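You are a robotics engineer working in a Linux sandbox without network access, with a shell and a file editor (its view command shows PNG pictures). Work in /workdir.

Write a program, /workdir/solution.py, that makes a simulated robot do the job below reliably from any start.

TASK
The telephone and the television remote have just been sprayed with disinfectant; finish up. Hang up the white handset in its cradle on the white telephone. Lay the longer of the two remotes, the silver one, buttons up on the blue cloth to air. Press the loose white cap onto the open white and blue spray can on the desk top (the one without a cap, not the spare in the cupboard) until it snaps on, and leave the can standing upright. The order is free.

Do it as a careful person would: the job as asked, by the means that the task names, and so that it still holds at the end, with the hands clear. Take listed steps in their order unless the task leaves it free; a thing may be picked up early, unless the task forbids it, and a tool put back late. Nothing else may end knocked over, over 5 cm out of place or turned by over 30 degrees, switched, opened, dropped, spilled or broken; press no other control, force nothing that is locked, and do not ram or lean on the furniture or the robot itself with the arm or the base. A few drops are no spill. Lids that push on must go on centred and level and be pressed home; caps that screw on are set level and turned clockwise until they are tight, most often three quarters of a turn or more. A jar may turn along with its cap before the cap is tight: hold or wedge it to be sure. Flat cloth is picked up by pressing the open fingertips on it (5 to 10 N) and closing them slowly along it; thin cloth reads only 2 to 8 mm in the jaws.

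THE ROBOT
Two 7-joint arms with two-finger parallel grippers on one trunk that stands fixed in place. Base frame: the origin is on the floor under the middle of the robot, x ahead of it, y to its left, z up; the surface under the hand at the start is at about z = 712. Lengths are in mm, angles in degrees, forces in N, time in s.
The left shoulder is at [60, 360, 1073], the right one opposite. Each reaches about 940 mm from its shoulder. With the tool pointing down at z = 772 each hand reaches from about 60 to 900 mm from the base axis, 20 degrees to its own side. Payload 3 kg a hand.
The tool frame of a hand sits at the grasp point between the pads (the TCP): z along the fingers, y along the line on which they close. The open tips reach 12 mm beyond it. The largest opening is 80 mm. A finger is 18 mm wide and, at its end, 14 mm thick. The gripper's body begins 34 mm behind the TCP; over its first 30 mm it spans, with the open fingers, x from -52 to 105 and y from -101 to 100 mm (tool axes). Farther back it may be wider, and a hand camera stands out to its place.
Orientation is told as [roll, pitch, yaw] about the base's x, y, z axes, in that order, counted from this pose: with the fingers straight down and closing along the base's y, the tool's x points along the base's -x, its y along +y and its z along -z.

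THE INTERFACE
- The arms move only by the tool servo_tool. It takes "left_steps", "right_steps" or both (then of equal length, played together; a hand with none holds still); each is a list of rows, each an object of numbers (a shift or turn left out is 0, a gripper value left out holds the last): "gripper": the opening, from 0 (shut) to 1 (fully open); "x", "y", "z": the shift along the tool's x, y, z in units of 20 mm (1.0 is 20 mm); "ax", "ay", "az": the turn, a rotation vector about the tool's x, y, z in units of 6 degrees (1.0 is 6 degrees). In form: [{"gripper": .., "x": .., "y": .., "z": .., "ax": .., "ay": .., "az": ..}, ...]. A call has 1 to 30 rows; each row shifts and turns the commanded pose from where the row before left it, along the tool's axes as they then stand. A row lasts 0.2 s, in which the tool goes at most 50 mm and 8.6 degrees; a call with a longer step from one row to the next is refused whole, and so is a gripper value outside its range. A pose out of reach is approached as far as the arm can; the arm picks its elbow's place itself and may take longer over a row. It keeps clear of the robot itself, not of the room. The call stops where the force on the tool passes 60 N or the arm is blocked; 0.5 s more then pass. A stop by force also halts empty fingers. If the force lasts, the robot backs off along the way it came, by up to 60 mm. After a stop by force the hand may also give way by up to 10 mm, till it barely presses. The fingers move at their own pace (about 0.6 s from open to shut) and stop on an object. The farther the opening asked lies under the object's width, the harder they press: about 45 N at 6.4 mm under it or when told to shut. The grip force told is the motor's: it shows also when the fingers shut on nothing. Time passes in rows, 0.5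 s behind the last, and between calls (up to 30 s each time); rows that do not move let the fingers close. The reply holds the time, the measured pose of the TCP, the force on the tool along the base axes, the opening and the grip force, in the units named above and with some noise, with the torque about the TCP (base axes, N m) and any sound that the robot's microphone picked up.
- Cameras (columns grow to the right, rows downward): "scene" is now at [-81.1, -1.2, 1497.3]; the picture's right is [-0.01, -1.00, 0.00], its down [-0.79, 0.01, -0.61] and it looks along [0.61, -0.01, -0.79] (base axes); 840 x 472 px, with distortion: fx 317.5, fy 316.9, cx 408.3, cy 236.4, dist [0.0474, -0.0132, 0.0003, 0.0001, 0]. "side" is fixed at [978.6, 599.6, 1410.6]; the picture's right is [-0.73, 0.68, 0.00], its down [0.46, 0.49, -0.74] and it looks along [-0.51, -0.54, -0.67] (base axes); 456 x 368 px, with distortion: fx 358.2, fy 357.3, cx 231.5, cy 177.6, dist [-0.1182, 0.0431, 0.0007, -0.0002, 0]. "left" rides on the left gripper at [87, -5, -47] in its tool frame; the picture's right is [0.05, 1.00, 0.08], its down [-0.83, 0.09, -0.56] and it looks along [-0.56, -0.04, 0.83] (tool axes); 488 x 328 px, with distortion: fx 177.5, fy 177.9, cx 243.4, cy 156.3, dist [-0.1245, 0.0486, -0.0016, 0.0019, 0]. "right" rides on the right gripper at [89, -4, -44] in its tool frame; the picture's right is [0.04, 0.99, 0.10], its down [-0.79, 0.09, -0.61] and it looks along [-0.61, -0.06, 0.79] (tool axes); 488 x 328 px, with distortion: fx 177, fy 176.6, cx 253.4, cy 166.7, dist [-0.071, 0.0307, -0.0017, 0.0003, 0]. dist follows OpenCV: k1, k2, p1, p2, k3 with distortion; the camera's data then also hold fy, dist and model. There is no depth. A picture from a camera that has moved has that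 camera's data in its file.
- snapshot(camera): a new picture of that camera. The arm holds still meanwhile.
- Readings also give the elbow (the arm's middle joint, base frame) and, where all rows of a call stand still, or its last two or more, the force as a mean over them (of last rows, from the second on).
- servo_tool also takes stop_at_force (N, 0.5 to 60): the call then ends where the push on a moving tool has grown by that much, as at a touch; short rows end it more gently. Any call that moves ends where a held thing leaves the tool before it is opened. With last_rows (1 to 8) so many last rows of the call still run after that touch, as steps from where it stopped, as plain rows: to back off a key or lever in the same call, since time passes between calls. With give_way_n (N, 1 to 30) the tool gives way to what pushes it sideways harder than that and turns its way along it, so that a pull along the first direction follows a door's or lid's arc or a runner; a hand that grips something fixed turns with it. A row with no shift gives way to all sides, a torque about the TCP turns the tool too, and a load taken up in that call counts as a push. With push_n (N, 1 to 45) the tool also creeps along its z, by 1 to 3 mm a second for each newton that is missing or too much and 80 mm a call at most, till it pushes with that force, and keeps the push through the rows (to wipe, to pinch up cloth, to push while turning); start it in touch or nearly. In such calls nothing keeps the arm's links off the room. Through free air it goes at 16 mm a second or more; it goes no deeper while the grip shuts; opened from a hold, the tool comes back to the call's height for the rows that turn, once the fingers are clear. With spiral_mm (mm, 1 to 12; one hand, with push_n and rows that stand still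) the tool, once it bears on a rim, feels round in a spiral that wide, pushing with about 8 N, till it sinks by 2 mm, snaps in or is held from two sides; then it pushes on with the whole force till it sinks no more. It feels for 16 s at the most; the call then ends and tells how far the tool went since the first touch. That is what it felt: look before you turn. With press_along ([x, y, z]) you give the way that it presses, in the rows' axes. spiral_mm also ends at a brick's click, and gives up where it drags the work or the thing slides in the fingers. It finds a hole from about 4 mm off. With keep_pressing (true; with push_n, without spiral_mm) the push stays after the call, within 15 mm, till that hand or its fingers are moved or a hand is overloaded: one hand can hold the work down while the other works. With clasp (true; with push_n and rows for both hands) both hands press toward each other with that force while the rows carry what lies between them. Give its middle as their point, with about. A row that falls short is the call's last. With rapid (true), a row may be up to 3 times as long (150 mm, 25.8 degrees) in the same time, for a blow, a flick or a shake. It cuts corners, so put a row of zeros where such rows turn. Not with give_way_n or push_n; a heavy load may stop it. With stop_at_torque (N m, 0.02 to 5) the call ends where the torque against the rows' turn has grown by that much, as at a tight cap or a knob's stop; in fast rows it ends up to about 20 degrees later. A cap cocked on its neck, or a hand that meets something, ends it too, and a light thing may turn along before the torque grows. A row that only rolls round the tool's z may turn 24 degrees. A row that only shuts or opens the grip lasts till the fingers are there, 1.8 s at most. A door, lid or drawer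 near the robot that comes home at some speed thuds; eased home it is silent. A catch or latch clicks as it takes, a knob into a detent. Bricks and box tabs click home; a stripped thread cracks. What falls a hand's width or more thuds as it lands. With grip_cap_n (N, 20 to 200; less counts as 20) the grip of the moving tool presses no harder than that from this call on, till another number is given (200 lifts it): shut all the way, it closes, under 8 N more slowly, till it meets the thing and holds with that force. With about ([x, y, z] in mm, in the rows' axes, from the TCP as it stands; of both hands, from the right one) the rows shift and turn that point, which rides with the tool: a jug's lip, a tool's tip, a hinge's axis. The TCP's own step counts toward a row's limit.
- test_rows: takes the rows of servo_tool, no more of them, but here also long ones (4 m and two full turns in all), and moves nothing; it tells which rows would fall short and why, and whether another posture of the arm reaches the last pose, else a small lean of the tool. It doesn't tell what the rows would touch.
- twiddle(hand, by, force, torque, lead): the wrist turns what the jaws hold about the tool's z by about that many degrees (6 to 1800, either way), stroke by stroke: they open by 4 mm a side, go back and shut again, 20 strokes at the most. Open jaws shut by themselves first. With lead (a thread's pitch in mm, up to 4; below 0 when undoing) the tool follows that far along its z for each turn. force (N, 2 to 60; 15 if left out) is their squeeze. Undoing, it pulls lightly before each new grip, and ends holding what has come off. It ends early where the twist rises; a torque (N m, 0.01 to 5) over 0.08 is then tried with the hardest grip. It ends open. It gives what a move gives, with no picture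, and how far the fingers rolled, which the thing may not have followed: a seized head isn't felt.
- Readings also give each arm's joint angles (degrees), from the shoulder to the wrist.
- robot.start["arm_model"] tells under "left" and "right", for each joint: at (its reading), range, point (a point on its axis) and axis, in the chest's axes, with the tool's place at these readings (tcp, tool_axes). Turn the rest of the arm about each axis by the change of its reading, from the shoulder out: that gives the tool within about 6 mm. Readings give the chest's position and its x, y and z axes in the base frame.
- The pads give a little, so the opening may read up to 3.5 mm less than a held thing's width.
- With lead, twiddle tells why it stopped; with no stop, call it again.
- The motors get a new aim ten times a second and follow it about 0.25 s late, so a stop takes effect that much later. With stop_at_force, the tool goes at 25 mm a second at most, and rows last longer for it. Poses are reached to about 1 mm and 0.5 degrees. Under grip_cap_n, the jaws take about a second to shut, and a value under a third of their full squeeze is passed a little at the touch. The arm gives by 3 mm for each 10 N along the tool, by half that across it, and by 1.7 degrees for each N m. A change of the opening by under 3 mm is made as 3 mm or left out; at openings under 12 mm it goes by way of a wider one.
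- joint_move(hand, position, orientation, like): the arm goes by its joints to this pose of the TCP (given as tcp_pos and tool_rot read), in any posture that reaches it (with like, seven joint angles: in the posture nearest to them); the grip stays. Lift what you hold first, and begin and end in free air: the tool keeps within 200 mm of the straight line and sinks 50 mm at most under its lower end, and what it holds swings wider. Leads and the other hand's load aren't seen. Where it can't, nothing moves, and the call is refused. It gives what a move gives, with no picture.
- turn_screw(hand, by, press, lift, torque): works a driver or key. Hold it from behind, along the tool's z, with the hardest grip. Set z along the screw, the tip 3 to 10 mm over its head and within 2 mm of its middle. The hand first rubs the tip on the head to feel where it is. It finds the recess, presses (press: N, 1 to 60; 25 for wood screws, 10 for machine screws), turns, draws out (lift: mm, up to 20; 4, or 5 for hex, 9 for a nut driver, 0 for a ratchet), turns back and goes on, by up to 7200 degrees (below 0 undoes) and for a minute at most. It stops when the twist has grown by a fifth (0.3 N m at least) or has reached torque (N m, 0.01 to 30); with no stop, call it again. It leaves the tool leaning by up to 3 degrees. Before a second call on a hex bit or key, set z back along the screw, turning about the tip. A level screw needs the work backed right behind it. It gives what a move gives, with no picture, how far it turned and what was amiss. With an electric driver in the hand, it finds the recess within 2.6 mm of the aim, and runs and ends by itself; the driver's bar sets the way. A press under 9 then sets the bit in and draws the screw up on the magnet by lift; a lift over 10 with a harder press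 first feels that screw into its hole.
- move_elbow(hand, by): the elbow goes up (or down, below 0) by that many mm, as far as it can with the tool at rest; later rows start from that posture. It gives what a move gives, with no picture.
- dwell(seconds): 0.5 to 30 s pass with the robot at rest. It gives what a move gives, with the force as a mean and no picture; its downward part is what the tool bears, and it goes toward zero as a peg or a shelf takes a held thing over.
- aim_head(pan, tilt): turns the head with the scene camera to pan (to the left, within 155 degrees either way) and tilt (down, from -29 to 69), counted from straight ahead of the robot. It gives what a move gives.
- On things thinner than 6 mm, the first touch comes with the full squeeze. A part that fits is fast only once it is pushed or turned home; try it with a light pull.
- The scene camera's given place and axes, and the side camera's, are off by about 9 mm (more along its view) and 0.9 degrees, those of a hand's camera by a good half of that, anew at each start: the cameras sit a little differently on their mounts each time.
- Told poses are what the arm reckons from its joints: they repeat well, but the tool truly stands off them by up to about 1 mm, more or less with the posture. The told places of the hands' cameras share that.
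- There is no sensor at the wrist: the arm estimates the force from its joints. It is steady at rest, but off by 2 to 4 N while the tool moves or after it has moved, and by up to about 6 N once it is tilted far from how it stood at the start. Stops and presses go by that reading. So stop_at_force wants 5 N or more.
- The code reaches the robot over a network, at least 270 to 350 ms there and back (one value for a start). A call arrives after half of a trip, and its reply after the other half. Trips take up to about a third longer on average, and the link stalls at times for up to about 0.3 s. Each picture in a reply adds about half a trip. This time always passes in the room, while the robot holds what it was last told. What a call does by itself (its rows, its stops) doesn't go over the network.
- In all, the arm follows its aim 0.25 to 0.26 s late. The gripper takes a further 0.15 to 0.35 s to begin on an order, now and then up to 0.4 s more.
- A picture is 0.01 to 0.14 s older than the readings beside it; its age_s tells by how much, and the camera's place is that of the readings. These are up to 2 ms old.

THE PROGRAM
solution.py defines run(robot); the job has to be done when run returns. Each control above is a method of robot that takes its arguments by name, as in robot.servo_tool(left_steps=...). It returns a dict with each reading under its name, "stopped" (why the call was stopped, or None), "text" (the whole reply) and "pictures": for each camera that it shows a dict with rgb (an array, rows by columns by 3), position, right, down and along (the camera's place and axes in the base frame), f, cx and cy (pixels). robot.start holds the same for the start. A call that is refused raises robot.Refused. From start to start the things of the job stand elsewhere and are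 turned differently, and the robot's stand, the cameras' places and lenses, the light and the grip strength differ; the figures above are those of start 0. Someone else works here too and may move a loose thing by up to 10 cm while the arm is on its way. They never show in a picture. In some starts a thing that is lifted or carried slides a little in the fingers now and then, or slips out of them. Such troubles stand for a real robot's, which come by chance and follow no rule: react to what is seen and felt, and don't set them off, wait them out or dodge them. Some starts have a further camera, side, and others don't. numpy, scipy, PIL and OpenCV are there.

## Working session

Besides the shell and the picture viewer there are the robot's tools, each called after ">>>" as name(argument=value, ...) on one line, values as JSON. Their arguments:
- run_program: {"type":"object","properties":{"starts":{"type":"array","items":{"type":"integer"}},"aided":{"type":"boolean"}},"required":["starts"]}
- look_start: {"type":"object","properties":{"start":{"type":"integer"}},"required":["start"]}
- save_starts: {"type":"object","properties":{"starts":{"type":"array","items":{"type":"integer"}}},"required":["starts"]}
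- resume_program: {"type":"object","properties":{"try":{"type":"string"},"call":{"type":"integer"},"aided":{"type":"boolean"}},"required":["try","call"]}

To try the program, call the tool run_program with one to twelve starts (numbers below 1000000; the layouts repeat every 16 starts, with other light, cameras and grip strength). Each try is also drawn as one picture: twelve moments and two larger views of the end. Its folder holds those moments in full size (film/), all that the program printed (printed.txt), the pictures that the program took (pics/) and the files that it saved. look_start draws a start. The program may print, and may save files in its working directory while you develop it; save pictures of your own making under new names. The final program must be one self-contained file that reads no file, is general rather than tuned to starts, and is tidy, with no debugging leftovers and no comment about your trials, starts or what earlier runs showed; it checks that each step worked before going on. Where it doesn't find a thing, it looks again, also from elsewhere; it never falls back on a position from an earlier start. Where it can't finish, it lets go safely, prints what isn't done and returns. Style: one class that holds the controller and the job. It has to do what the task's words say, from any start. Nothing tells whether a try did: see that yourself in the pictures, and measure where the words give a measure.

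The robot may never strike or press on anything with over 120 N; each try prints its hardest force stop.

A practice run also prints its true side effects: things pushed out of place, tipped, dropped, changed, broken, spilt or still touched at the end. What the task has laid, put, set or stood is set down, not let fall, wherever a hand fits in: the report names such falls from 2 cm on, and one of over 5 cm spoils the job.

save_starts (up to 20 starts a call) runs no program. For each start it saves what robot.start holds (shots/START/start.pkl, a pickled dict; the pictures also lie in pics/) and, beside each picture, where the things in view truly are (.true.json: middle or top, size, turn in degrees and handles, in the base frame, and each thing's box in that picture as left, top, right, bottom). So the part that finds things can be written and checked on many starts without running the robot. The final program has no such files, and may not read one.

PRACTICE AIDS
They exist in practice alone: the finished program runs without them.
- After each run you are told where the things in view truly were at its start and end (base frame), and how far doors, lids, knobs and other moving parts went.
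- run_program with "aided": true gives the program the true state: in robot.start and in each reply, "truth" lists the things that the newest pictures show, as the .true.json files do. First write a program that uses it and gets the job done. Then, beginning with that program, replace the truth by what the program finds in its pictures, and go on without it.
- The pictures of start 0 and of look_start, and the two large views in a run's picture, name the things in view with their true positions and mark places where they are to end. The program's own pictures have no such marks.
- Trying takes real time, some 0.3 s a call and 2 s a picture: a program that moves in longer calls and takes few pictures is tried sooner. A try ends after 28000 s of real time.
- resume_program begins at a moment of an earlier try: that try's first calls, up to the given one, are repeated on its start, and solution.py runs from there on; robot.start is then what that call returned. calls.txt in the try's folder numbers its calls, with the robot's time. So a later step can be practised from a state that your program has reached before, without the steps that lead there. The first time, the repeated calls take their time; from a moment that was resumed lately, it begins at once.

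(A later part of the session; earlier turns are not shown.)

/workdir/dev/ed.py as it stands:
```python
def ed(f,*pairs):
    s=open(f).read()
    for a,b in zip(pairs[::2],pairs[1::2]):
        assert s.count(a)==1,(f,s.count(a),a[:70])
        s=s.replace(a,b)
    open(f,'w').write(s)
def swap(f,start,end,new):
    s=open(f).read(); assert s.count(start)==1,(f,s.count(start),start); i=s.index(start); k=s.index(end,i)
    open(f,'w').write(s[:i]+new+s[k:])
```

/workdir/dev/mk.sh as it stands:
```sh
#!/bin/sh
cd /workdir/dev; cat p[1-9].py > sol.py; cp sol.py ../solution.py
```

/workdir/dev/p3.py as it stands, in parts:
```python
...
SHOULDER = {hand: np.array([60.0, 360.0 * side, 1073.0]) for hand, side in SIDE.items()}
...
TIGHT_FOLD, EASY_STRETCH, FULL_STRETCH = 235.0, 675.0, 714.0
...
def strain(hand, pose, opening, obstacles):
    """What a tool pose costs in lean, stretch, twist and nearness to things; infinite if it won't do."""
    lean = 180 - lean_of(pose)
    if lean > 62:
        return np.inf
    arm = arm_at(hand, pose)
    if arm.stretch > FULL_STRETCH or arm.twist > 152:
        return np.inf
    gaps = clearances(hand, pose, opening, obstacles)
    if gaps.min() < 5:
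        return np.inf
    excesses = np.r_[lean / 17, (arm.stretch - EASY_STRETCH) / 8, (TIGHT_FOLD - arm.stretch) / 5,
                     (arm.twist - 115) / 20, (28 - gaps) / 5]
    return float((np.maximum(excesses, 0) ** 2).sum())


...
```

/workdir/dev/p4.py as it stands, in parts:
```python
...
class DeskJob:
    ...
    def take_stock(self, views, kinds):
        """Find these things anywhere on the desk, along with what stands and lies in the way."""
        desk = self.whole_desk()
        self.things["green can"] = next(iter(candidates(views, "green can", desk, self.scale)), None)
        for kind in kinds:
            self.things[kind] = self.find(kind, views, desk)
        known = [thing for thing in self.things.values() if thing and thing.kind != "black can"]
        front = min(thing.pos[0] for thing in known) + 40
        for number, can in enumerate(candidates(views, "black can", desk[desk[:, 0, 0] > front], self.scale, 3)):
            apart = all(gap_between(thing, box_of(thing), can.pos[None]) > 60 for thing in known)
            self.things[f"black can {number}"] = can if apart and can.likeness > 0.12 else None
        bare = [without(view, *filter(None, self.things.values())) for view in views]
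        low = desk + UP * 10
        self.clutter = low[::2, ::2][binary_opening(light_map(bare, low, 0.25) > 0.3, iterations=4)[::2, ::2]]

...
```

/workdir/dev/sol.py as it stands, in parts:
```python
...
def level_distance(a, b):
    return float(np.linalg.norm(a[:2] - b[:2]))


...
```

```bash
cd /workdir/dev; python - <<'E'
from ed import *
ed('p3.py','''    excesses = np.r_[lean / 17, (arm.stretch - EASY_STRETCH) / 8, (TIGHT_FOLD - arm.stretch) / 5,
                     (arm.twist - 115) / 20, (28 - gaps) / 5]
''','''    excesses = np.r_[lean / 17, (arm.stretch - EASY_STRETCH) / 8, (arm.twist - 115) / 20, (28 - gaps) / 5,
                     (TIGHT_FOLD - level_distance(arm.wrist, SHOULDER[hand])) / 5]
''')
ed('p4.py','can if apart and can.likeness > 0.12 else None','can if apart else None')
E
cd ..; sh dev/mk.sh; cat dev/sum.sh
```

```text
#!/bin/sh
# sum.sh runprefix : short account of each try
for d in /workdir/runs/$1_start*; do echo "== $(basename $d)"; grep -h "^plan\|^heard\|^TROUBLE\|^missed\|^met early\|^slip off\|^press more" $d/debug.txt | sed 's/  */ /g; s/\[ /[/g' | awk '/^plan/{print $1,$2,$3,$4,$5,$6,$7,$(NF-2);next}{print}' | tr '\n' ';' | cut -c1-900; echo; for k in handset cap remote; do grep "^in place.* $k " $d/debug.txt | tail -1 | sed 's/  */ /g; s/in place? //; s/{.*}//; s/None//' | tr '\n' '|'; done; echo; done
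```

>>> run_program(starts=[213,219,221,222,223,224,225,226,227,228,229,230])

```text
start 213: the program ran to its end; ended at 442 s after 214 calls; force stops 0; side effects: none; picture: runs/039_start213/film.png
truly, at the start (base frame, mm): telephone handset middle [493.0, 81.0, 720.0], turned 10.0 degrees; telephone cradle top [618.0, 307.0, 731.0], turned -85.0 degrees; television remote middle [348.0, -213.0, 710.0], turned -178.0 degrees; blue screen cloth middle [351.0, 135.0, 703.0], its own corners [[419.0, 215.0, 703.0], [275.0, 203.0, 702.0], [288.0, 60.0, 702.0], [430.0, 73.0, 702.0]], 100% lying open; disinfectant spray can middle [660.0, -11.0, 778.0], turned -111.0 degrees; telephone flash key middle [578.0, 212.0, 732.0], slid to -0.0 (shut 0.0, open 2.0); telephone redial key middle [575.0, 242.0, 732.0], slid to -0.0 (shut 0.0, open 2.0); telephone number zero key middle [603.0, 229.0, 732.0], slid to -0.0 (shut 0.0, open 2.0); telephone hash key middle [604.0, 210.0, 732.0], slid to -0.0 (shut 0.0, open 2.0); telephone star key middle [601.0, 248.0, 732.0], slid to -0.0 (shut 0.0, open 2.0); disinfectant spray button middle [660.0, -11.0, 866.0], slid to -0.0 (shut 0.0, open 2.0); telephone number eight key middle [621.0, 230.0, 732.0], slid to -0.0 (shut 0.0, open 2.0); telephone number nine key middle [623.0, 211.0, 732.0], slid to -0.0 (shut 0.0, open 2.0); telephone number seven key middle [620.0, 249.0, 732.0], slid to -0.0 (shut 0.0, open 2.0); telephone number five key middle [640.0, 232.0, 732.0], slid to -0.0 (shut 0.0, open 2.0); telephone number six key middle [642.0, 213.0, 732.0], slid to -0.0 (shut 0.0, open 2.0)
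truly, at the end (base frame, mm): telephone handset middle [617.0, 307.0, 752.0], turned -85.0 degrees; telephone cradle top [618.0, 307.0, 731.0], turned -85.0 degrees; television remote middle [349.0, 134.0, 715.0], turned 140.0 degrees; blue screen cloth middle [351.0, 136.0, 702.0], its own corners [[417.0, 218.0, 703.0], [274.0, 203.0, 702.0], [287.0, 61.0, 702.0], [430.0, 73.0, 702.0]], 100% lying open; disinfectant spray can middle [660.0, -11.0, 778.0], turned -111.0 degrees; black cleaner cap middle [451.0, -431.0, 854.0], turned 180.0 degrees; stereo power button middle [409.0, 655.0, 783.0], slid to -0.0 (shut 0.0, open 2.0); stereo tuning knob middle [420.0, 709.0, 793.0], turned to 0.0 degrees (shut 0.0, open 270.0); stereo source button middle [439.0, 657.0, 783.0], slid to -0.0 (shut 0.0, open 2.0); stereo disc lid middle [532.0, 676.0, 784.0], turned to -0.0 degrees (shut 0.0, open 100.0); music disc middle [531.0, 684.0, 775.0], turned -145.0 degrees; black screen cleaner can middle [451.0, -431.0, 771.0], turned 180.0 degrees
truly, parts that move: telephone flash key slides from 0 (shut) to 2 (open) mm: -0 at the start, -0 to -0 on the way, -0 at the end; telephone redial key slides from 0 (shut) to 2 (open) mm: -0 at the start, -0 to -0 on the way, -0 at the end; telephone number zero key slides from 0 (shut) to 2 (open) mm: -0 at the start, -0 to -0 on the way, -0 at the end; telephone hash key slides from 0 (shut) to 2 (open) mm: -0 at the start, -0 to -0 on the way, -0 at the end; telephone star key slides from 0 (shut) to 2 (open) mm: -0 at the start, -0 to -0 on the way, -0 at the end; disinfectant spray button slides from 0 (shut) to 2 (open) mm: -0 at the start, -0 to -0 on the way, -0 at the end; telephone number eight key slides from 0 (shut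) to 2 (open) mm: -0 at the start, -0 to -0 on the way, -0 at the end; telephone number nine key slides from 0 (shut) to 2 (open) mm: -0 at the start, -0 to -0 on the way, -0 at the end
All done.

start 219: the program ran to its end; ended at 481 s after 220 calls; force stops 0; side effects: none; picture: runs/039_start219/film.png
truly, at the start (base frame, mm): telephone handset middle [757.0, -57.0, 740.0], turned 105.0 degrees; telephone cradle top [759.0, 191.0, 751.0], turned -96.0 degrees; television remote middle [353.0, -327.0, 730.0], turned 74.0 degrees; blue screen cloth middle [457.0, 66.0, 722.0], its own corners [[540.0, 135.0, 722.0], [392.0, 148.0, 721.0], [378.0, 2.0, 721.0], [525.0, -12.0, 721.0]], 100% lying open; disinfectant spray can middle [787.0, -194.0, 800.0], turned -42.0 degrees; black cleaner cap middle [454.0, -527.0, 878.0], turned 169.0 degrees; disinfectant spray button middle [787.0, -194.0, 890.0], slid to -0.0 (shut 0.0, open 2.0); green fogger cap middle [514.0, -89.0, 846.0], turned -145.0 degrees; black screen cleaner can middle [454.0, -527.0, 792.0], turned 169.0 degrees; telephone flash key middle [701.0, 102.0, 753.0], slid to -0.0 (shut 0.0, open 2.0); order sheet middle [616.0, -443.0, 719.0], its own corners [[729.0, -315.0, 719.0], [520.0, -302.0, 719.0], [503.0, -571.0, 719.0], [712.0, -584.0, 719.0]], 100% lying open; card case lid middle [468.0, -419.0, 729.0], turned to -0.0 degrees (shut 0.0, open 115.0); metal card case middle [469.0, -420.0, 723.0], turned -134.0 degrees; green fogger can middle [514.0, -89.0, 782.0], turned -145.0 degrees; telephone number nine key middle [747.0, 93.0, 753.0], slid to -0.0 (shut 0.0, open 2.0); coiled handset cord middle [751.0, 92.0, 751.0]
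truly, at the end (base frame, mm): telephone handset middle [759.0, 192.0, 773.0], turned -96.0 degrees; telephone cradle top [759.0, 191.0, 751.0], turned -96.0 degrees; television remote middle [460.0, 67.0, 734.0], turned 40.0 degrees; blue screen cloth middle [457.0, 66.0, 721.0], its own corners [[540.0, 134.0, 721.0], [392.0, 148.0, 721.0], [378.0, 2.0, 721.0], [525.0, -12.0, 721.0]], 100% lying open; disinfectant spray can middle [781.0, -187.0, 800.0], turned -42.0 degrees; black cleaner cap middle [454.0, -527.0, 878.0], turned 169.0 degrees; black screen cleaner can middle [454.0, -527.0, 792.0], turned 169.0 degrees; stereo power button middle [611.0, 582.0, 805.0], slid to -0.0 (shut 0.0, open 2.0)
truly, parts that move: disinfectant spray button slides from 0 (shut) to 2 (open) mm: -0 at the start, -0 to -0 on the way, -0 at the end; telephone flash key slides from 0 (shut) to 2 (open) mm: -0 at the start, -0 to -0 on the way, -0 at the end; card case lid turns from 0 (shut) to 115 (open) degrees: -0 at the start, -0 to -0 on the way, -0 at the end; telephone number nine key slides from 0 (shut) to 2 (open) mm: -0 at the start, -0 to -0 on the way, -0 at the end; left mouse button slides from 0 (shut) to 1 (open) mm: -0 at the start, -0 to -0 on the way, -0 at the end; mouse wheel turns from 0 (shut) to 360 (open) degrees: 0 at the start, 0 to 0 on the way, 0 at the end; stereo power button slides from 0 (shut) to 2 (open) mm: -0 at the start, -0 to -0 on the way, -0 at the end; telephone number four key slides from 0 (shut) to 2 (open) mm: -0 at the start, -0 to -0 on the way, -0 at the end
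All done.

start 221: the program ran to its end; ended at 669 s after 308 calls; force stops 0; side effects: none; picture: runs/039_start221/film.png
truly, at the start (base frame, mm): telephone handset middle [813.0, -15.0, 819.0], turned -80.0 degrees; telephone cradle top [789.0, 170.0, 831.0], turned -87.0 degrees; television remote middle [485.0, -400.0, 808.0], turned -168.0 degrees; blue screen cloth middle [484.0, -13.0, 799.0], its own corners [[562.0, 75.0, 800.0], [401.0, 65.0, 799.0], [410.0, -94.0, 799.0], [569.0, -85.0, 799.0]], 100% lying open; disinfectant spray can middle [823.0, -185.0, 884.0], turned -123.0 degrees; green fogger cap middle [555.0, -166.0, 935.0], turned -108.0 degrees; green fogger can middle [555.0, -166.0, 864.0], turned -108.0 degrees; stereo remote next track button middle [484.0, -256.0, 818.0], slid to -0.0 (shut 0.0, open 1.0); stereo remote back button middle [478.0, -276.0, 818.0], slid to -0.0 (shut 0.0, open 1.0); disinfectant spray button middle [823.0, -185.0, 982.0], slid to -0.0 (shut 0.0, open 3.0); stereo remote stop button middle [464.0, -250.0, 818.0], slid to -0.0 (shut 0.0, open 1.0); stereo remote play button middle [458.0, -269.0, 818.0], slid to -0.0 (shut 0.0, open 1.0); stereo remote power button middle [439.0, -252.0, 818.0], slid to -0.0 (shut 0.0, open 1.0); television remote number nine button middle [501.0, -381.0, 821.0], slid to -0.0 (shut 0.0, open 1.0); stereo remote middle [501.0, -272.0, 806.0], turned 162.0 degrees; television remote last channel button middle [546.0, -387.0, 821.0], slid to -0.0 (shut 0.0, open 1.0)
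truly, at the end (base frame, mm): telephone handset middle [788.0, 171.0, 854.0], turned -87.0 degrees; telephone cradle top [789.0, 170.0, 831.0], turned -87.0 degrees; television remote middle [487.0, -16.0, 813.0], turned -147.0 degrees; blue screen cloth middle [484.0, -13.0, 799.0], its own corners [[563.0, 72.0, 799.0], [403.0, 66.0, 799.0], [410.0, -94.0, 799.0], [569.0, -85.0, 799.0]], 100% lying open; disinfectant spray can middle [825.0, -187.0, 884.0], turned -123.0 degrees; black cleaner cap middle [576.0, -650.0, 969.0], turned 178.0 degrees; stereo power button middle [567.0, 567.0, 890.0], slid to -0.0 (shut 0.0, open 2.0); stereo tuning knob middle [581.0, 627.0, 901.0], turned to 0.0 degrees (shut 0.0, open 270.0); black screen cleaner can middle [576.0, -650.0, 876.0], turned 178.0 degrees; stereo source button middle [601.0, 569.0, 890.0], slid to -0.0 (shut 0.0, open 2.0); card case lid middle [574.0, -532.0, 806.0], turned to -0.0 degrees (shut 0.0, open 115.0); metal card case middle [575.0, -532.0, 800.0], turned -125.0 degrees
truly, parts that move: stereo remote next track button slides from 0 (shut) to 1 (open) mm: -0 at the start, -0 to -0 on the way, -0 at the end; stereo remote back button slides from 0 (shut) to 1 (open) mm: -0 at the start, -0 to -0 on the way, -0 at the end; disinfectant spray button slides from 0 (shut) to 3 (open) mm: -0 at the start, -0 to -0 on the way, -0 at the end; stereo remote stop button slides from 0 (shut) to 1 (open) mm: -0 at the start, -0 to -0 on the way, -0 at the end; stereo remote play button slides from 0 (shut) to 1 (open) mm: -0 at the start, -0 to -0 on the way, -0 at the end; stereo remote power button slides from 0 (shut) to 1 (open) mm: -0 at the start, -0 to -0 on the way, -0 at the end; television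 remote number nine button slides from 0 (shut) to 1 (open) mm: -0 at the start, -0 to -0 on the way, -0 at the end; television remote last channel button slides from 0 (shut) to 1 (open) mm: -0 at the start, -0 to -0 on the way, -0 at the end
Trouble: the remote is no longer where it was
All done.

start 222: the program ran to its end; ended at 578 s after 281 calls; force stops 0; side effects: none; picture: runs/039_start222/film.png
truly, at the start (base frame, mm): telephone handset middle [774.0, 58.0, 819.0], turned 0.0 degrees; telephone cradle top [906.0, 370.0, 832.0], turned -89.0 degrees; television remote middle [579.0, -312.0, 808.0], turned 83.0 degrees; blue screen cloth middle [597.0, 194.0, 800.0], its own corners [[677.0, 280.0, 800.0], [516.0, 274.0, 799.0], [521.0, 114.0, 799.0], [681.0, 120.0, 799.0]], 100% lying open; disinfectant spray can middle [900.0, 7.0, 884.0], turned -96.0 degrees; green fogger cap middle [664.0, 31.0, 935.0], turned -112.0 degrees; television remote mute button middle [602.0, -223.0, 821.0], slid to -0.0 (shut 0.0, open 1.0); television remote power button middle [577.0, -220.0, 821.0], slid to -0.0 (shut 0.0, open 1.0); stereo remote back button middle [575.0, -71.0, 818.0], slid to -0.0 (shut 0.0, open 1.0); stereo remote next track button middle [589.0, -55.0, 818.0], slid to -0.0 (shut 0.0, open 1.0); green fogger can middle [664.0, 31.0, 865.0], turned -112.0 degrees; stereo remote play button middle [559.0, -58.0, 818.0], slid to -0.0 (shut 0.0, open 1.0); television remote channel up button middle [598.0, -248.0, 821.0], slid to -0.0 (shut 0.0, open 1.0); television remote volume up button middle [575.0, -246.0, 821.0], slid to -0.0 (shut 0.0, open 1.0); stereo remote stop button middle [572.0, -41.0, 818.0],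 slid to -0.0 (shut 0.0, open 1.0); stereo remote middle [598.0, -76.0, 807.0], turned 141.0 degrees
truly, at the end (base frame, mm): telephone handset middle [905.0, 371.0, 855.0], turned -88.0 degrees; telephone cradle top [906.0, 370.0, 832.0], turned -89.0 degrees; television remote middle [591.0, 203.0, 814.0], turned 157.0 degrees; blue screen cloth middle [593.0, 201.0, 800.0], its own corners [[658.0, 297.0, 799.0], [504.0, 271.0, 799.0], [526.0, 113.0, 799.0], [686.0, 137.0, 799.0]], 100% lying open; disinfectant spray can middle [900.0, 7.0, 884.0], turned -96.0 degrees; black cleaner cap middle [674.0, -446.0, 970.0], turned 176.0 degrees; keyboard control key middle [348.0, -628.0, 721.0], slid to -0.0 (shut 0.0, open 4.0); keyboard shift key middle [368.0, -638.0, 722.0], slid to -0.0 (shut 0.0, open 4.0); keyboard caps key middle [388.0, -633.0, 723.0], slid to -0.0 (shut 0.0, open 4.0); keyboard fn key middle [348.0, -652.0, 721.0], slid to -0.0 (shut 0.0, open 4.0); keyboard tab key middle [408.0, -631.0, 725.0], slid to -0.0 (shut 0.0, open 4.0); keyboard a key middle [388.0, -661.0, 723.0], slid to -0.0 (shut 0.0, open 4.0); keyboard z key middle [368.0, -670.0, 722.0], slid to -0.0 (shut 0.0, open 4.0); keyboard tick key middle [428.0, -627.0, 726.0], slid to -0.0 (shut 0.0, open 4.0); keyboard q key middle [408.0, -656.0, 725.0], slid to -0.0 (shut 0.0, open 4.0); keyboard alt key middle [348.0, -677.0, 721.0], slid to -0.0 (shut 0.0, open 4.0)
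truly, parts that move: television remote mute button slides from 0 (shut) to 1 (open) mm: -0 at the start, -0 to -0 on the way, -0 at the end; television remote power button slides from 0 (shut) to 1 (open) mm: -0 at the start, -0 to -0 on the way, -0 at the end; stereo remote back button slides from 0 (shut) to 1 (open) mm: -0 at the start, -0 to -0 on the way, -0 at the end; stereo remote next track button slides from 0 (shut) to 1 (open) mm: -0 at the start, -0 to -0 on the way, -0 at the end; stereo remote play button slides from 0 (shut) to 1 (open) mm: -0 at the start, -0 to -0 on the way, -0 at the end; television remote channel up button slides from 0 (shut) to 1 (open) mm: -0 at the start, -0 to -0 on the way, -0 at the end; television remote volume up button slides from 0 (shut) to 1 (open) mm: -0 at the start, -0 to -0 on the way, -0 at the end; stereo remote stop button slides from 0 (shut) to 1 (open) mm: -0 at the start, -0 to -0 on the way, -0 at the end
All done.

start 223: the program ran to its end; ended at 565 s after 268 calls; force stops 0; side effects: none; picture: runs/039_start223/film.png
truly, at the start (base frame, mm): telephone handset middle [590.0, -100.0, 710.0], turned 0.0 degrees; telephone cradle top [687.0, 234.0, 721.0], turned -92.0 degrees; television remote middle [360.0, -238.0, 700.0], turned -173.0 degrees; blue screen cloth middle [403.0, 96.0, 693.0], its own corners [[480.0, 167.0, 693.0], [336.0, 172.0, 692.0], [332.0, 30.0, 692.0], [473.0, 25.0, 692.0]], 100% lying open; disinfectant spray can middle [691.0, -72.0, 768.0], turned 81.0 degrees; disinfectant spray button middle [691.0, -72.0, 855.0], slid to -0.0 (shut 0.0, open 2.0); green fogger cap middle [457.0, -60.0, 813.0], turned 179.0 degrees; telephone redial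 key middle [637.0, 174.0, 722.0], slid to -0.0 (shut 0.0, open 2.0); telephone flash key middle [636.0, 144.0, 722.0], slid to -0.0 (shut 0.0, open 2.0); telephone star key middle [663.0, 177.0, 722.0], slid to -0.0 (shut 0.0, open 2.0); telephone number zero key middle [663.0, 158.0, 722.0], slid to -0.0 (shut 0.0, open 2.0); telephone hash key middle [662.0, 139.0, 722.0], slid to -0.0 (shut 0.0, open 2.0); telephone number seven key middle [682.0, 177.0, 722.0], slid to -0.0 (shut 0.0, open 2.0); telephone number eight key middle [681.0, 157.0, 722.0], slid to -0.0 (shut 0.0, open 2.0); telephone number nine key middle [680.0, 138.0, 722.0], slid to -0.0 (shut 0.0, open 2.0); telephone number four key middle [701.0, 176.0, 722.0], slid to -0.0 (shut 0.0, open 2.0)
truly, at the end (base frame, mm): telephone handset middle [686.0, 233.0, 742.0], turned -92.0 degrees; telephone cradle top [687.0, 234.0, 721.0], turned -92.0 degrees; television remote middle [412.0, 92.0, 705.0], turned 150.0 degrees; blue screen cloth middle [402.0, 97.0, 693.0], its own corners [[459.0, 172.0, 692.0], [336.0, 171.0, 692.0], [332.0, 30.0, 692.0], [475.0, 29.0, 692.0]], 97% lying open; disinfectant spray can middle [692.0, -74.0, 768.0], turned 82.0 degrees; black cleaner cap middle [434.0, -474.0, 843.0], turned 173.0 degrees; stereo power button middle [523.0, 601.0, 773.0], slid to -0.0 (shut 0.0, open 2.0); stereo tuning knob middle [540.0, 654.0, 783.0], turned to 0.0 degrees (shut 0.0, open 270.0); black screen cleaner can middle [434.0, -474.0, 761.0], turned 173.0 degrees; stereo source button middle [553.0, 600.0, 773.0], slid to -0.0 (shut 0.0, open 2.0)
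truly, parts that move: disinfectant spray button slides from 0 (shut) to 2 (open) mm: -0 at the start, -0 to -0 on the way, -0 at the end; telephone redial key slides from 0 (shut) to 2 (open) mm: -0 at the start, -0 to -0 on the way, -0 at the end; telephone flash key slides from 0 (shut) to 2 (open) mm: -0 at the start, -0 to -0 on the way, -0 at the end; telephone star key slides from 0 (shut) to 2 (open) mm: -0 at the start, -0 to -0 on the way, -0 at the end; telephone number zero key slides from 0 (shut) to 2 (open) mm: -0 at the start, -0 to -0 on the way, -0 at the end; telephone hash key slides from 0 (shut) to 2 (open) mm: -0 at the start, -0 to -0 on the way, -0 at the end; telephone number seven key slides from 0 (shut) to 2 (open) mm: -0 at the start, -0 to -0 on the way, -0 at the end; telephone number eight key slides from 0 (shut) to 2 (open) mm: -0 at the start, -0 to -0 on the way, -0 at the end
Trouble: the left hand met something on its way
All done.

start 224: the program ran to its end; ended at 689 s after 321 calls; force stops 0; side effects: none; picture: runs/039_start224/film.png
truly, at the start (base frame, mm): telephone handset middle [572.0, 95.0, 733.0], turned -55.0 degrees; telephone cradle top [665.0, 323.0, 744.0], turned -91.0 degrees; television remote middle [349.0, -193.0, 723.0], turned 175.0 degrees; blue screen cloth middle [379.0, 176.0, 715.0], its own corners [[455.0, 250.0, 716.0], [309.0, 251.0, 715.0], [307.0, 107.0, 715.0], [451.0, 105.0, 715.0]], 100% lying open; disinfectant spray can middle [635.0, -61.0, 792.0], turned -64.0 degrees; disinfectant spray button middle [635.0, -61.0, 881.0], slid to -0.0 (shut 0.0, open 2.0); green fogger cap middle [439.0, 17.0, 838.0], turned -122.0 degrees; black cleaner cap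 middle [424.0, -405.0, 869.0], turned 174.0 degrees; green fogger can middle [439.0, 17.0, 774.0], turned -122.0 degrees; telephone redial key middle [615.0, 261.0, 746.0], slid to -0.0 (shut 0.0, open 2.0); telephone flash key middle [615.0, 231.0, 746.0], slid to -0.0 (shut 0.0, open 2.0); coiled handset cord middle [471.0, 163.0, 723.0]; telephone star key middle [642.0, 265.0, 746.0], slid to -0.0 (shut 0.0, open 2.0); telephone number zero key middle [642.0, 245.0, 746.0], slid to -0.0 (shut 0.0, open 2.0); telephone hash key middle [641.0, 226.0, 746.0], slid to -0.0 (shut 0.0, open 2.0); television remote last channel button middle [405.0, -198.0, 735.0], slid to -0.0 (shut 0.0, open 1.0)
truly, at the end (base frame, mm): telephone handset middle [664.0, 324.0, 765.0], turned -91.0 degrees; telephone cradle top [665.0, 323.0, 744.0], turned -91.0 degrees; television remote middle [379.0, 178.0, 728.0], turned 135.0 degrees; blue screen cloth middle [379.0, 176.0, 715.0], its own corners [[452.0, 252.0, 715.0], [309.0, 251.0, 714.0], [307.0, 107.0, 715.0], [452.0, 106.0, 714.0]], 100% lying open; disinfectant spray can middle [636.0, -62.0, 792.0], turned -64.0 degrees; black cleaner cap middle [424.0, -405.0, 869.0], turned 174.0 degrees; stereo power button middle [489.0, 694.0, 797.0], slid to -0.0 (shut 0.0, open 2.0); stereo source button middle [519.0, 693.0, 797.0], slid to -0.0 (shut 0.0, open 2.0); stereo tuning knob middle [505.0, 748.0, 807.0], turned to 0.0 degrees (shut 0.0, open 270.0); black screen cleaner can middle [424.0, -405.0, 785.0], turned 174.0 degrees; second binder clip lever middle [458.0, -614.0, 733.0], turned to -0.0 degrees (shut 0.0, open 38.0); black dish middle [477.0, -614.0, 733.0], turned 179.0 degrees; binder clip middle [458.0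, -609.0, 725.0], turned 5.0 degrees; first binder clip lever middle [497.0, -614.0, 733.0], turned to -0.0 degrees (shut 0.0, open 38.0)
truly, parts that move: disinfectant spray button slides from 0 (shut) to 2 (open) mm: -0 at the start, -0 to -0 on the way, -0 at the end; telephone redial key slides from 0 (shut) to 2 (open) mm: -0 at the start, -0 to -0 on the way, -0 at the end; telephone flash key slides from 0 (shut) to 2 (open) mm: -0 at the start, -0 to -0 on the way, -0 at the end; telephone star key slides from 0 (shut) to 2 (open) mm: -0 at the start, -0 to -0 on the way, -0 at the end; telephone number zero key slides from 0 (shut) to 2 (open) mm: -0 at the start, -0 to -0 on the way, -0 at the end; telephone hash key slides from 0 (shut) to 2 (open) mm: -0 at the start, -0 to -0 on the way, -0 at the end; television remote last channel button slides from 0 (shut) to 1 (open) mm: -0 at the start, -0 to -0 on the way, -0 at the end; television remote number zero button slides from 0 (shut) to 1 (open) mm: -0 at the start, -0 to -0 on the way, -0 at the end
Trouble: the right hand met something on its way
Trouble: the remote slipped out of the fingers
All done.

start 225: the program ran to its end; ended at 462 s after 224 calls; force stops 0; side effects: none; picture: runs/039_start225/film.png
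truly, at the start (base frame, mm): telephone handset middle [641.0, 124.0, 708.0], turned 132.0 degrees; telephone cradle top [647.0, 380.0, 719.0], turned -86.0 degrees; television remote middle [390.0, -123.0, 698.0], turned -11.0 degrees; blue screen cloth middle [380.0, 214.0, 691.0], its own corners [[448.0, 292.0, 691.0], [305.0, 282.0, 690.0], [316.0, 140.0, 690.0], [456.0, 151.0, 690.0]], 100% lying open; disinfectant spray can middle [586.0, -31.0, 766.0], turned -129.0 degrees; disinfectant spray button middle [586.0, -31.0, 853.0], slid to -0.0 (shut 0.0, open 2.0); green fogger cap middle [459.0, 85.0, 811.0], turned -142.0 degrees; television remote power button middle [471.0, -128.0, 710.0], slid to -0.0 (shut 0.0, open 1.0); television remote volume up button middle [449.0, -124.0, 710.0], slid to -0.0 (shut 0.0, open 1.0); television remote volume down button middle [432.0, -121.0, 710.0], slid to -0.0 (shut 0.0, open 1.0); green fogger can middle [459.0, 85.0, 748.0], turned -142.0 degrees; television remote mute button middle [467.0, -150.0, 710.0], slid to -0.0 (shut 0.0, open 1.0); television remote number one button middle [410.0, -114.0, 710.0], slid to -0.0 (shut 0.0, open 1.0); television remote channel up button middle [445.0, -144.0, 710.0], slid to -0.0 (shut 0.0, open 1.0); television remote channel down button middle [428.0, -141.0, 710.0], slid to -0.0 (shut 0.0, open 1.0); television remote number two button middle [408.0, -127.0, 710.0], slid to -0.0 (shut 0.0, open 1.0)
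truly, at the end (base frame, mm): telephone handset middle [646.0, 380.0, 740.0], turned -86.0 degrees; telephone cradle top [647.0, 380.0, 719.0], turned -86.0 degrees; television remote middle [380.0, 214.0, 703.0], turned -45.0 degrees; blue screen cloth middle [380.0, 214.0, 691.0], its own corners [[448.0, 292.0, 691.0], [305.0, 281.0, 690.0], [315.0, 141.0, 690.0], [457.0, 151.0, 690.0]], 100% lying open; disinfectant spray can middle [588.0, -30.0, 766.0], turned -129.0 degrees; stereo power button middle [445.0, 728.0, 771.0], slid to -0.0 (shut 0.0, open 2.0); black cleaner cap middle [471.0, -349.0, 841.0], turned 179.0 degrees; stereo source button middle [474.0, 730.0, 771.0], slid to -0.0 (shut 0.0, open 2.0); stereo tuning knob middle [456.0, 782.0, 780.0], turned to 0.0 degrees (shut 0.0, open 270.0)
truly, parts that move: disinfectant spray button slides from 0 (shut) to 2 (open) mm: -0 at the start, -0 to -0 on the way, -0 at the end; television remote power button slides from 0 (shut) to 1 (open) mm: -0 at the start, -0 to -0 on the way, -0 at the end; television remote volume up button slides from 0 (shut) to 1 (open) mm: -0 at the start, -0 to -0 on the way, -0 at the end; television remote volume down button slides from 0 (shut) to 1 (open) mm: -0 at the start, -0 to -0 on the way, -0 at the end; television remote mute button slides from 0 (shut) to 1 (open) mm: -0 at the start, -0 to -0 on the way, -0 at the end; television remote number one button slides from 0 (shut) to 1 (open) mm: -0 at the start, -0 to -0 on the way, -0 at the end; television remote channel up button slides from 0 (shut) to 1 (open) mm: -0 at the start, -0 to -0 on the way, -0 at the end; television remote channel down button slides from 0 (shut) to 1 (open) mm: -0 at the start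, -0 to -0 on the way, -0 at the end
All done.

start 226: the program ran to its end; ended at 751 s after 335 calls; force stops 0; side effects: none; picture: runs/039_start226/film.png
truly, at the start (base frame, mm): telephone handset middle [891.0, 147.0, 808.0], turned -8.0 degrees; telephone cradle top [692.0, 112.0, 811.0], turned -89.0 degrees; television remote middle [369.0, -447.0, 788.0], turned -159.0 degrees; blue screen cloth middle [385.0, -58.0, 779.0], its own corners [[465.0, 26.0, 780.0], [306.0, 22.0, 779.0], [309.0, -136.0, 779.0], [467.0, -133.0, 779.0]], 100% lying open; disinfectant spray can middle [722.0, -346.0, 863.0], turned -108.0 degrees; disinfectant spray button middle [722.0, -346.0, 960.0], slid to -0.0 (shut 0.0, open 3.0); green fogger cap middle [448.0, -231.0, 913.0], turned -139.0 degrees; black cleaner cap middle [453.0, -691.0, 948.0], turned 176.0 degrees; television remote last channel button middle [427.0, -425.0, 801.0], slid to -0.0 (shut 0.0, open 1.0); green fogger can middle [448.0, -231.0, 844.0], turned -139.0 degrees; television remote number zero button middle [405.0, -433.0, 801.0], slid to -0.0 (shut 0.0, open 1.0); telephone redial key middle [640.0, 43.0, 813.0], slid to -0.0 (shut 0.0, open 2.0); telephone star key middle [669.0, 48.0, 813.0], slid to -0.0 (shut 0.0, open 2.0); telephone flash key middle [641.0, 10.0, 813.0], slid to -0.0 (shut 0.0, open 2.0); telephone number zero key middle [670.0, 27.0, 813.0], slid to -0.0 (shut 0.0, open 2.0); telephone number seven key middle [690.0, 49.0, 813.0], slid to -0.0 (shut 0.0, open 2.0)
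truly, at the end (base frame, mm): telephone handset middle [691.0, 115.0, 834.0], turned -89.0 degrees; telephone cradle top [692.0, 112.0, 811.0], turned -89.0 degrees; television remote middle [403.0, -61.0, 793.0], turned 165.0 degrees; blue screen cloth middle [383.0, -57.0, 779.0], its own corners [[456.0, 28.0, 779.0], [305.0, 22.0, 779.0], [309.0, -135.0, 779.0], [467.0, -131.0, 779.0]], 98% lying open; disinfectant spray can middle [722.0, -344.0, 863.0], turned -108.0 degrees; black cleaner cap middle [453.0, -691.0, 948.0], turned 176.0 degrees; stereo tuning knob middle [503.0, 572.0, 880.0], turned to 0.0 degrees (shut 0.0, open 270.0); stereo power button middle [488.0, 512.0, 869.0], slid to -0.0 (shut 0.0, open 2.0); black screen cleaner can middle [453.0, -691.0, 855.0], turned 176.0 degrees; stereo source button middle [521.0, 513.0, 869.0], slid to -0.0 (shut 0.0, open 2.0); card case lid middle [455.0, -574.0, 787.0], turned to -0.0 degrees (shut 0.0, open 115.0); metal card case middle [456.0, -575.0, 781.0], turned -127.0 degrees; black memory stick middle [494.0, -674.0, 781.0], turned -177.0 degrees; stereo disc lid middle [624.0, 527.0, 870.0], turned to -0.0 degrees (shut 0.0, open 100.0); music disc middle [624.0, 536.0, 860.0], turned -149.0 degrees; stereo remote play button middle [338.0, -324.0, 798.0], slid to -0.0 (shut 0.0, open 1.0)
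truly, parts that move: disinfectant spray button slides from 0 (shut) to 3 (open) mm: -0 at the start, -0 to -0 on the way, -0 at the end; television remote last channel button slides from 0 (shut) to 1 (open) mm: -0 at the start, -0 to -0 on the way, -0 at the end; television remote number zero button slides from 0 (shut) to 1 (open) mm: -0 at the start, -0 to -0 on the way, -0 at the end; telephone redial key slides from 0 (shut) to 2 (open) mm: -0 at the start, -0 to -0 on the way, -0 at the end; telephone star key slides from 0 (shut) to 2 (open) mm: -0 at the start, -0 to -0 on the way, -0 at the end; telephone flash key slides from 0 (shut) to 2 (open) mm: -0 at the start, -0 to -0 on the way, -0 at the end; telephone number zero key slides from 0 (shut) to 2 (open) mm: -0 at the start, -0 to -0 on the way, -0 at the end; telephone number seven key slides from 0 (shut) to 2 (open) mm: -0 at the start, -0 to -0 on the way, -0 at the end
Trouble: the cap slipped out of the fingers
All done.

start 227: the program ran to its end; ended at 573 s after 258 calls; force stops 0; side effects: none; picture: runs/039_start227/film.png
truly, at the start (base frame, mm): telephone handset middle [779.0, -143.0, 734.0], turned -93.0 degrees; telephone cradle top [668.0, 325.0, 745.0], turned -89.0 degrees; television remote middle [371.0, -177.0, 724.0], turned -162.0 degrees; blue screen cloth middle [384.0, 165.0, 716.0], its own corners [[458.0, 243.0, 716.0], [310.0, 239.0, 716.0], [314.0, 93.0, 716.0], [460.0, 96.0, 715.0]], 100% lying open; disinfectant spray can middle [582.0, -136.0, 794.0], turned -20.0 degrees; disinfectant spray button middle [582.0, -136.0, 884.0], slid to -0.0 (shut 0.0, open 2.0); black cleaner cap middle [450.0, -421.0, 872.0], turned 176.0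 degrees; telephone number zero key middle [648.0, 245.0, 747.0], slid to -0.0 (shut 0.0, open 2.0); telephone star key middle [647.0, 265.0, 747.0], slid to -0.0 (shut 0.0, open 2.0); telephone redial key middle [620.0, 260.0, 747.0], slid to -0.0 (shut 0.0, open 2.0); telephone number eight key middle [667.0, 246.0, 747.0], slid to -0.0 (shut 0.0, open 2.0); telephone number seven key middle [667.0, 265.0, 747.0], slid to -0.0 (shut 0.0, open 2.0); telephone hash key middle [648.0, 226.0, 747.0], slid to -0.0 (shut 0.0, open 2.0); telephone flash key middle [621.0, 229.0, 747.0], slid to -0.0 (shut 0.0, open 2.0); telephone number nine key middle [667.0, 226.0, 747.0], slid to -0.0 (shut 0.0, open 2.0); telephone number five key middle [686.0, 246.0, 747.0], slid to -0.0 (shut 0.0, open 2.0)
truly, at the end (base frame, mm): telephone handset middle [667.0, 323.0, 767.0], turned -89.0 degrees; telephone cradle top [668.0, 325.0, 745.0], turned -89.0 degrees; television remote middle [381.0, 163.0, 729.0], turned -135.0 degrees; blue screen cloth middle [384.0, 165.0, 716.0], its own corners [[458.0, 243.0, 716.0], [310.0, 239.0, 716.0], [314.0, 93.0, 715.0], [460.0, 96.0, 715.0]], 100% lying open; disinfectant spray can middle [582.0, -137.0, 794.0], turned -20.0 degrees; black cleaner cap middle [450.0, -421.0, 872.0], turned 176.0 degrees; stereo power button middle [477.0, 694.0, 799.0], slid to -0.0 (shut 0.0, open 2.0); stereo source button middle [508.0, 695.0, 799.0], slid to -0.0 (shut 0.0, open 2.0); stereo tuning knob middle [491.0, 749.0, 809.0], turned to 0.0 degrees (shut 0.0, open 270.0); black screen cleaner can middle [450.0, -421.0, 786.0], turned 176.0 degrees; second binder clip lever middle [492.0, -632.0, 735.0], turned to -0.0 degrees (shut 0.0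, open 38.0)
truly, parts that move: disinfectant spray button slides from 0 (shut) to 2 (open) mm: -0 at the start, -0 to -0 on the way, -0 at the end; telephone number zero key slides from 0 (shut) to 2 (open) mm: -0 at the start, -0 to -0 on the way, -0 at the end; telephone star key slides from 0 (shut) to 2 (open) mm: -0 at the start, -0 to -0 on the way, -0 at the end; telephone redial key slides from 0 (shut) to 2 (open) mm: -0 at the start, -0 to -0 on the way, -0 at the end; telephone number eight key slides from 0 (shut) to 2 (open) mm: -0 at the start, -0 to -0 on the way, -0 at the end; telephone number seven key slides from 0 (shut) to 2 (open) mm: -0 at the start, -0 to -0 on the way, -0 at the end; telephone hash key slides from 0 (shut) to 2 (open) mm: -0 at the start, -0 to -0 on the way, -0 at the end; telephone flash key slides from 0 (shut) to 2 (open) mm: -0 at the start, -0 to -0 on the way, -0 at the end
All done.

start 228: the program ran to its end; ended at 572 s after 263 calls; force stops 0; side effects: none; picture: runs/039_start228/film.png
truly, at the start (base frame, mm): telephone handset middle [877.0, -158.0, 815.0], turned -151.0 degrees; telephone cradle top [798.0, 206.0, 828.0], turned -85.0 degrees; television remote middle [479.0, -511.0, 804.0], turned 87.0 degrees; blue screen cloth middle [500.0, 15.0, 796.0], its own corners [[576.0, 104.0, 796.0], [416.0, 90.0, 795.0], [429.0, -69.0, 795.0], [588.0, -55.0, 795.0]], 100% lying open; disinfectant spray can middle [667.0, -313.0, 880.0], turned -82.0 degrees; disinfectant spray button middle [667.0, -313.0, 978.0], slid to -0.0 (shut 0.0, open 3.0); green fogger cap middle [579.0, -147.0, 931.0], turned -170.0 degrees; telephone redial key middle [750.0, 133.0, 829.0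], slid to -0.0 (shut 0.0, open 2.0); telephone flash key middle [753.0, 100.0, 829.0], slid to -0.0 (shut 0.0, open 2.0); coiled handset cord middle [707.0, 59.0, 802.0]; stereo remote play button middle [464.0, -238.0, 814.0], slid to -0.0 (shut 0.0, open 1.0); stereo remote back button middle [484.0, -241.0, 814.0], slid to -0.0 (shut 0.0, open 1.0); television remote power button middle [471.0, -420.0, 817.0], slid to -0.0 (shut 0.0, open 1.0); stereo remote power button middle [443.0, -223.0, 814.0], slid to -0.0 (shut 0.0, open 1.0); telephone star key middle [779.0, 141.0, 829.0], slid to -0.0 (shut 0.0, open 2.0); telephone number zero key middle [781.0, 119.0, 829.0], slid to -0.0 (shut 0.0, open 2.0)
truly, at the end (base frame, mm): telephone handset middle [796.0, 207.0, 851.0], turned -85.0 degrees; telephone cradle top [798.0, 206.0, 828.0], turned -85.0 degrees; television remote middle [502.0, 16.0, 810.0], turned 64.0 degrees; blue screen cloth middle [500.0, 15.0, 796.0], its own corners [[576.0, 106.0, 797.0], [415.0, 91.0, 796.0], [428.0, -70.0, 795.0], [588.0, -54.0, 795.0]], 100% lying open; disinfectant spray can middle [667.0, -310.0, 880.0], turned -82.0 degrees; black cleaner cap middle [612.0, -616.0, 965.0], turned 180.0 degrees; stereo power button middle [565.0, 594.0, 886.0], slid to -0.0 (shut 0.0, open 2.0); stereo tuning knob middle [577.0, 655.0, 897.0], turned to 0.0 degrees (shut 0.0, open 270.0); stereo source button middle [599.0, 597.0, 886.0], slid to -0.0 (shut 0.0, open 2.0); black screen cleaner can middle [612.0, -616.0, 872.0], turned 180.0 degrees
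truly, parts that move: disinfectant spray button slides from 0 (shut) to 3 (open) mm: -0 at the start, -0 to -0 on the way, -0 at the end; telephone redial key slides from 0 (shut) to 2 (open) mm: -0 at the start, -0 to -0 on the way, -0 at the end; telephone flash key slides from 0 (shut) to 2 (open) mm: -0 at the start, -0 to -0 on the way, -0 at the end; stereo remote play button slides from 0 (shut) to 1 (open) mm: -0 at the start, -0 to -0 on the way, -0 at the end; stereo remote back button slides from 0 (shut) to 1 (open) mm: -0 at the start, -0 to -0 on the way, -0 at the end; television remote power button slides from 0 (shut) to 1 (open) mm: -0 at the start, -0 to -0 on the way, -0 at the end; stereo remote power button slides from 0 (shut) to 1 (open) mm: -0 at the start, -0 to -0 on the way, -0 at the end; telephone star key slides from 0 (shut) to 2 (open) mm: -0 at the start, -0 to -0 on the way, -0 at the end
All done.

start 229: the program ran to its end; ended at 449 s after 219 calls; force stops 0; side effects: none; picture: runs/039_start229/film.png
truly, at the start (base frame, mm): telephone handset middle [493.0, 81.0, 720.0], turned 10.0 degrees; telephone cradle top [618.0, 307.0, 731.0], turned -85.0 degrees; television remote middle [348.0, -214.0, 710.0], turned -178.0 degrees; blue screen cloth middle [351.0, 135.0, 703.0], its own corners [[419.0, 215.0, 703.0], [275.0, 203.0, 702.0], [288.0, 60.0, 702.0], [430.0, 73.0, 702.0]], 100% lying open; disinfectant spray can middle [660.0, -12.0, 778.0], turned -111.0 degrees; disinfectant spray button middle [660.0, -12.0, 866.0], slid to -0.0 (shut 0.0, open 2.0); telephone redial key middle [576.0, 241.0, 732.0], slid to -0.0 (shut 0.0, open 2.0); telephone star key middle [601.0, 248.0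, 732.0], slid to -0.0 (shut 0.0, open 2.0); telephone number seven key middle [620.0, 249.0, 732.0], slid to -0.0 (shut 0.0, open 2.0); telephone number zero key middle [603.0, 229.0, 732.0], slid to -0.0 (shut 0.0, open 2.0); telephone number four key middle [639.0, 251.0, 732.0], slid to -0.0 (shut 0.0, open 2.0); telephone number eight key middle [622.0, 230.0, 732.0], slid to -0.0 (shut 0.0, open 2.0); telephone flash key middle [578.0, 212.0, 732.0], slid to -0.0 (shut 0.0, open 2.0); telephone hash key middle [604.0, 210.0, 732.0], slid to -0.0 (shut 0.0, open 2.0); telephone number five key middle [640.0, 232.0, 732.0], slid to -0.0 (shut 0.0, open 2.0); telephone number one key middle [657.0, 252.0, 732.0], slid to -0.0 (shut 0.0, open 2.0)
truly, at the end (base frame, mm): telephone handset middle [617.0, 306.0, 752.0], turned -85.0 degrees; telephone cradle top [618.0, 307.0, 731.0], turned -85.0 degrees; television remote middle [353.0, 138.0, 715.0], turned 142.0 degrees; blue screen cloth middle [351.0, 138.0, 702.0], its own corners [[414.0, 224.0, 703.0], [272.0, 202.0, 702.0], [289.0, 60.0, 702.0], [432.0, 80.0, 702.0]], 100% lying open; disinfectant spray can middle [660.0, -12.0, 778.0], turned -111.0 degrees; black cleaner cap middle [451.0, -431.0, 854.0], turned 180.0 degrees; stereo power button middle [410.0, 655.0, 783.0], slid to -0.0 (shut 0.0, open 2.0); stereo tuning knob middle [420.0, 709.0, 793.0], turned to 0.0 degrees (shut 0.0, open 270.0); stereo source button middle [440.0, 657.0, 783.0], slid to -0.0 (shut 0.0, open 2.0); stereo disc lid middle [532.0, 676.0, 784.0], turned to -0.0 degrees (shut 0.0, open 100.0); music disc middle [531.0, 684.0, 775.0], turned -145.0 degrees; black screen cleaner can middle [451.0, -431.0, 771.0],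 turned 180.0 degrees
truly, parts that move: disinfectant spray button slides from 0 (shut) to 2 (open) mm: -0 at the start, -0 to -0 on the way, -0 at the end; telephone redial key slides from 0 (shut) to 2 (open) mm: -0 at the start, -0 to -0 on the way, -0 at the end; telephone star key slides from 0 (shut) to 2 (open) mm: -0 at the start, -0 to -0 on the way, -0 at the end; telephone number seven key slides from 0 (shut) to 2 (open) mm: -0 at the start, -0 to -0 on the way, -0 at the end; telephone number zero key slides from 0 (shut) to 2 (open) mm: -0 at the start, -0 to -0 on the way, -0 at the end; telephone number four key slides from 0 (shut) to 2 (open) mm: -0 at the start, -0 to -0 on the way, -0 at the end; telephone number eight key slides from 0 (shut) to 2 (open) mm: -0 at the start, -0 to -0 on the way, -0 at the end; telephone flash key slides from 0 (shut) to 2 (open) mm: -0 at the start, -0 to -0 on the way, -0 at the end
All done.

start 230: the program ran to its end; ended at 596 s after 287 calls; force stops 0; side effects: none; picture: runs/039_start230/film.png
truly, at the start (base frame, mm): telephone handset middle [815.0, 66.0, 804.0], turned -119.0 degrees; telephone cradle top [906.0, 279.0, 817.0], turned -92.0 degrees; television remote middle [562.0, -265.0, 793.0], turned -170.0 degrees; blue screen cloth middle [588.0, 122.0, 785.0], its own corners [[672.0, 203.0, 783.0], [513.0, 207.0, 784.0], [509.0, 47.0, 784.0], [668.0, 43.0, 784.0]], 99% lying open; disinfectant spray can middle [898.0, -63.0, 869.0], turned 120.0 degrees; green fogger cap middle [653.0, -51.0, 919.0], turned -178.0 degrees; television remote number three button middle [540.0, -255.0, 806.0], slid to -0.0 (shut 0.0, open 1.0); television remote channel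 down button middle [516.0, -262.0, 806.0], slid to -0.0 (shut 0.0, open 1.0); television remote number six button middle [560.0, -251.0, 806.0], slid to -0.0 (shut 0.0, open 1.0); television remote number two button middle [543.0, -269.0, 806.0], slid to -0.0 (shut 0.0, open 1.0); television remote channel up button middle [496.0, -265.0, 806.0], slid to -0.0 (shut 0.0, open 1.0); television remote number five button middle [562.0, -265.0, 806.0], slid to -0.0 (shut 0.0, open 1.0); television remote volume down button middle [520.0, -284.0, 806.0], slid to -0.0 (shut 0.0, open 1.0); television remote number one button middle [545.0, -283.0, 806.0], slid to -0.0 (shut 0.0, open 1.0); television remote number four button middle [565.0, -279.0, 806.0], slid to -0.0 (shut 0.0, open 1.0); television remote volume up button middle [501.0, -288.0, 806.0], slid to -0.0 (shut 0.0, open 1.0)
truly, at the end (base frame, mm): telephone handset middle [903.0, 279.0, 840.0], turned -92.0 degrees; telephone cradle top [906.0, 279.0, 817.0], turned -92.0 degrees; television remote middle [586.0, 127.0, 798.0], turned 134.0 degrees; blue screen cloth middle [588.0, 122.0, 785.0], its own corners [[673.0, 199.0, 785.0], [512.0, 206.0, 784.0], [508.0, 48.0, 784.0], [668.0, 44.0, 784.0]], 100% lying open; disinfectant spray can middle [898.0, -62.0, 869.0], turned 120.0 degrees; black cleaner cap middle [629.0, -518.0, 954.0], turned 173.0 degrees; black screen cleaner can middle [629.0, -518.0, 861.0], turned 173.0 degrees; keyboard tick key middle [375.0, -683.0, 711.0], slid to -0.0 (shut 0.0, open 4.0); keyboard tab key middle [354.0, -687.0, 710.0], slid to -0.0 (shut 0.0, open 4.0)
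truly, parts that move: television remote number three button slides from 0 (shut) to 1 (open) mm: -0 at the start, -0 to -0 on the way, -0 at the end; television remote channel down button slides from 0 (shut) to 1 (open) mm: -0 at the start, -0 to -0 on the way, -0 at the end; television remote number six button slides from 0 (shut) to 1 (open) mm: -0 at the start, -0 to -0 on the way, -0 at the end; television remote number two button slides from 0 (shut) to 1 (open) mm: -0 at the start, -0 to -0 on the way, -0 at the end; television remote channel up button slides from 0 (shut) to 1 (open) mm: -0 at the start, -0 to -0 on the way, -0 at the end; television remote number five button slides from 0 (shut) to 1 (open) mm: -0 at the start, -0 to -0 on the way, -0 at the end; television remote volume down button slides from 0 (shut) to 1 (open) mm: -0 at the start, -0 to -0 on the way, -0 at the end; television remote number one button slides from 0 (shut) to 1 (open) mm: -0 at the start, -0 to -0 on the way, -0 at the end
Trouble: the remote slipped out of the fingers
All done.
```

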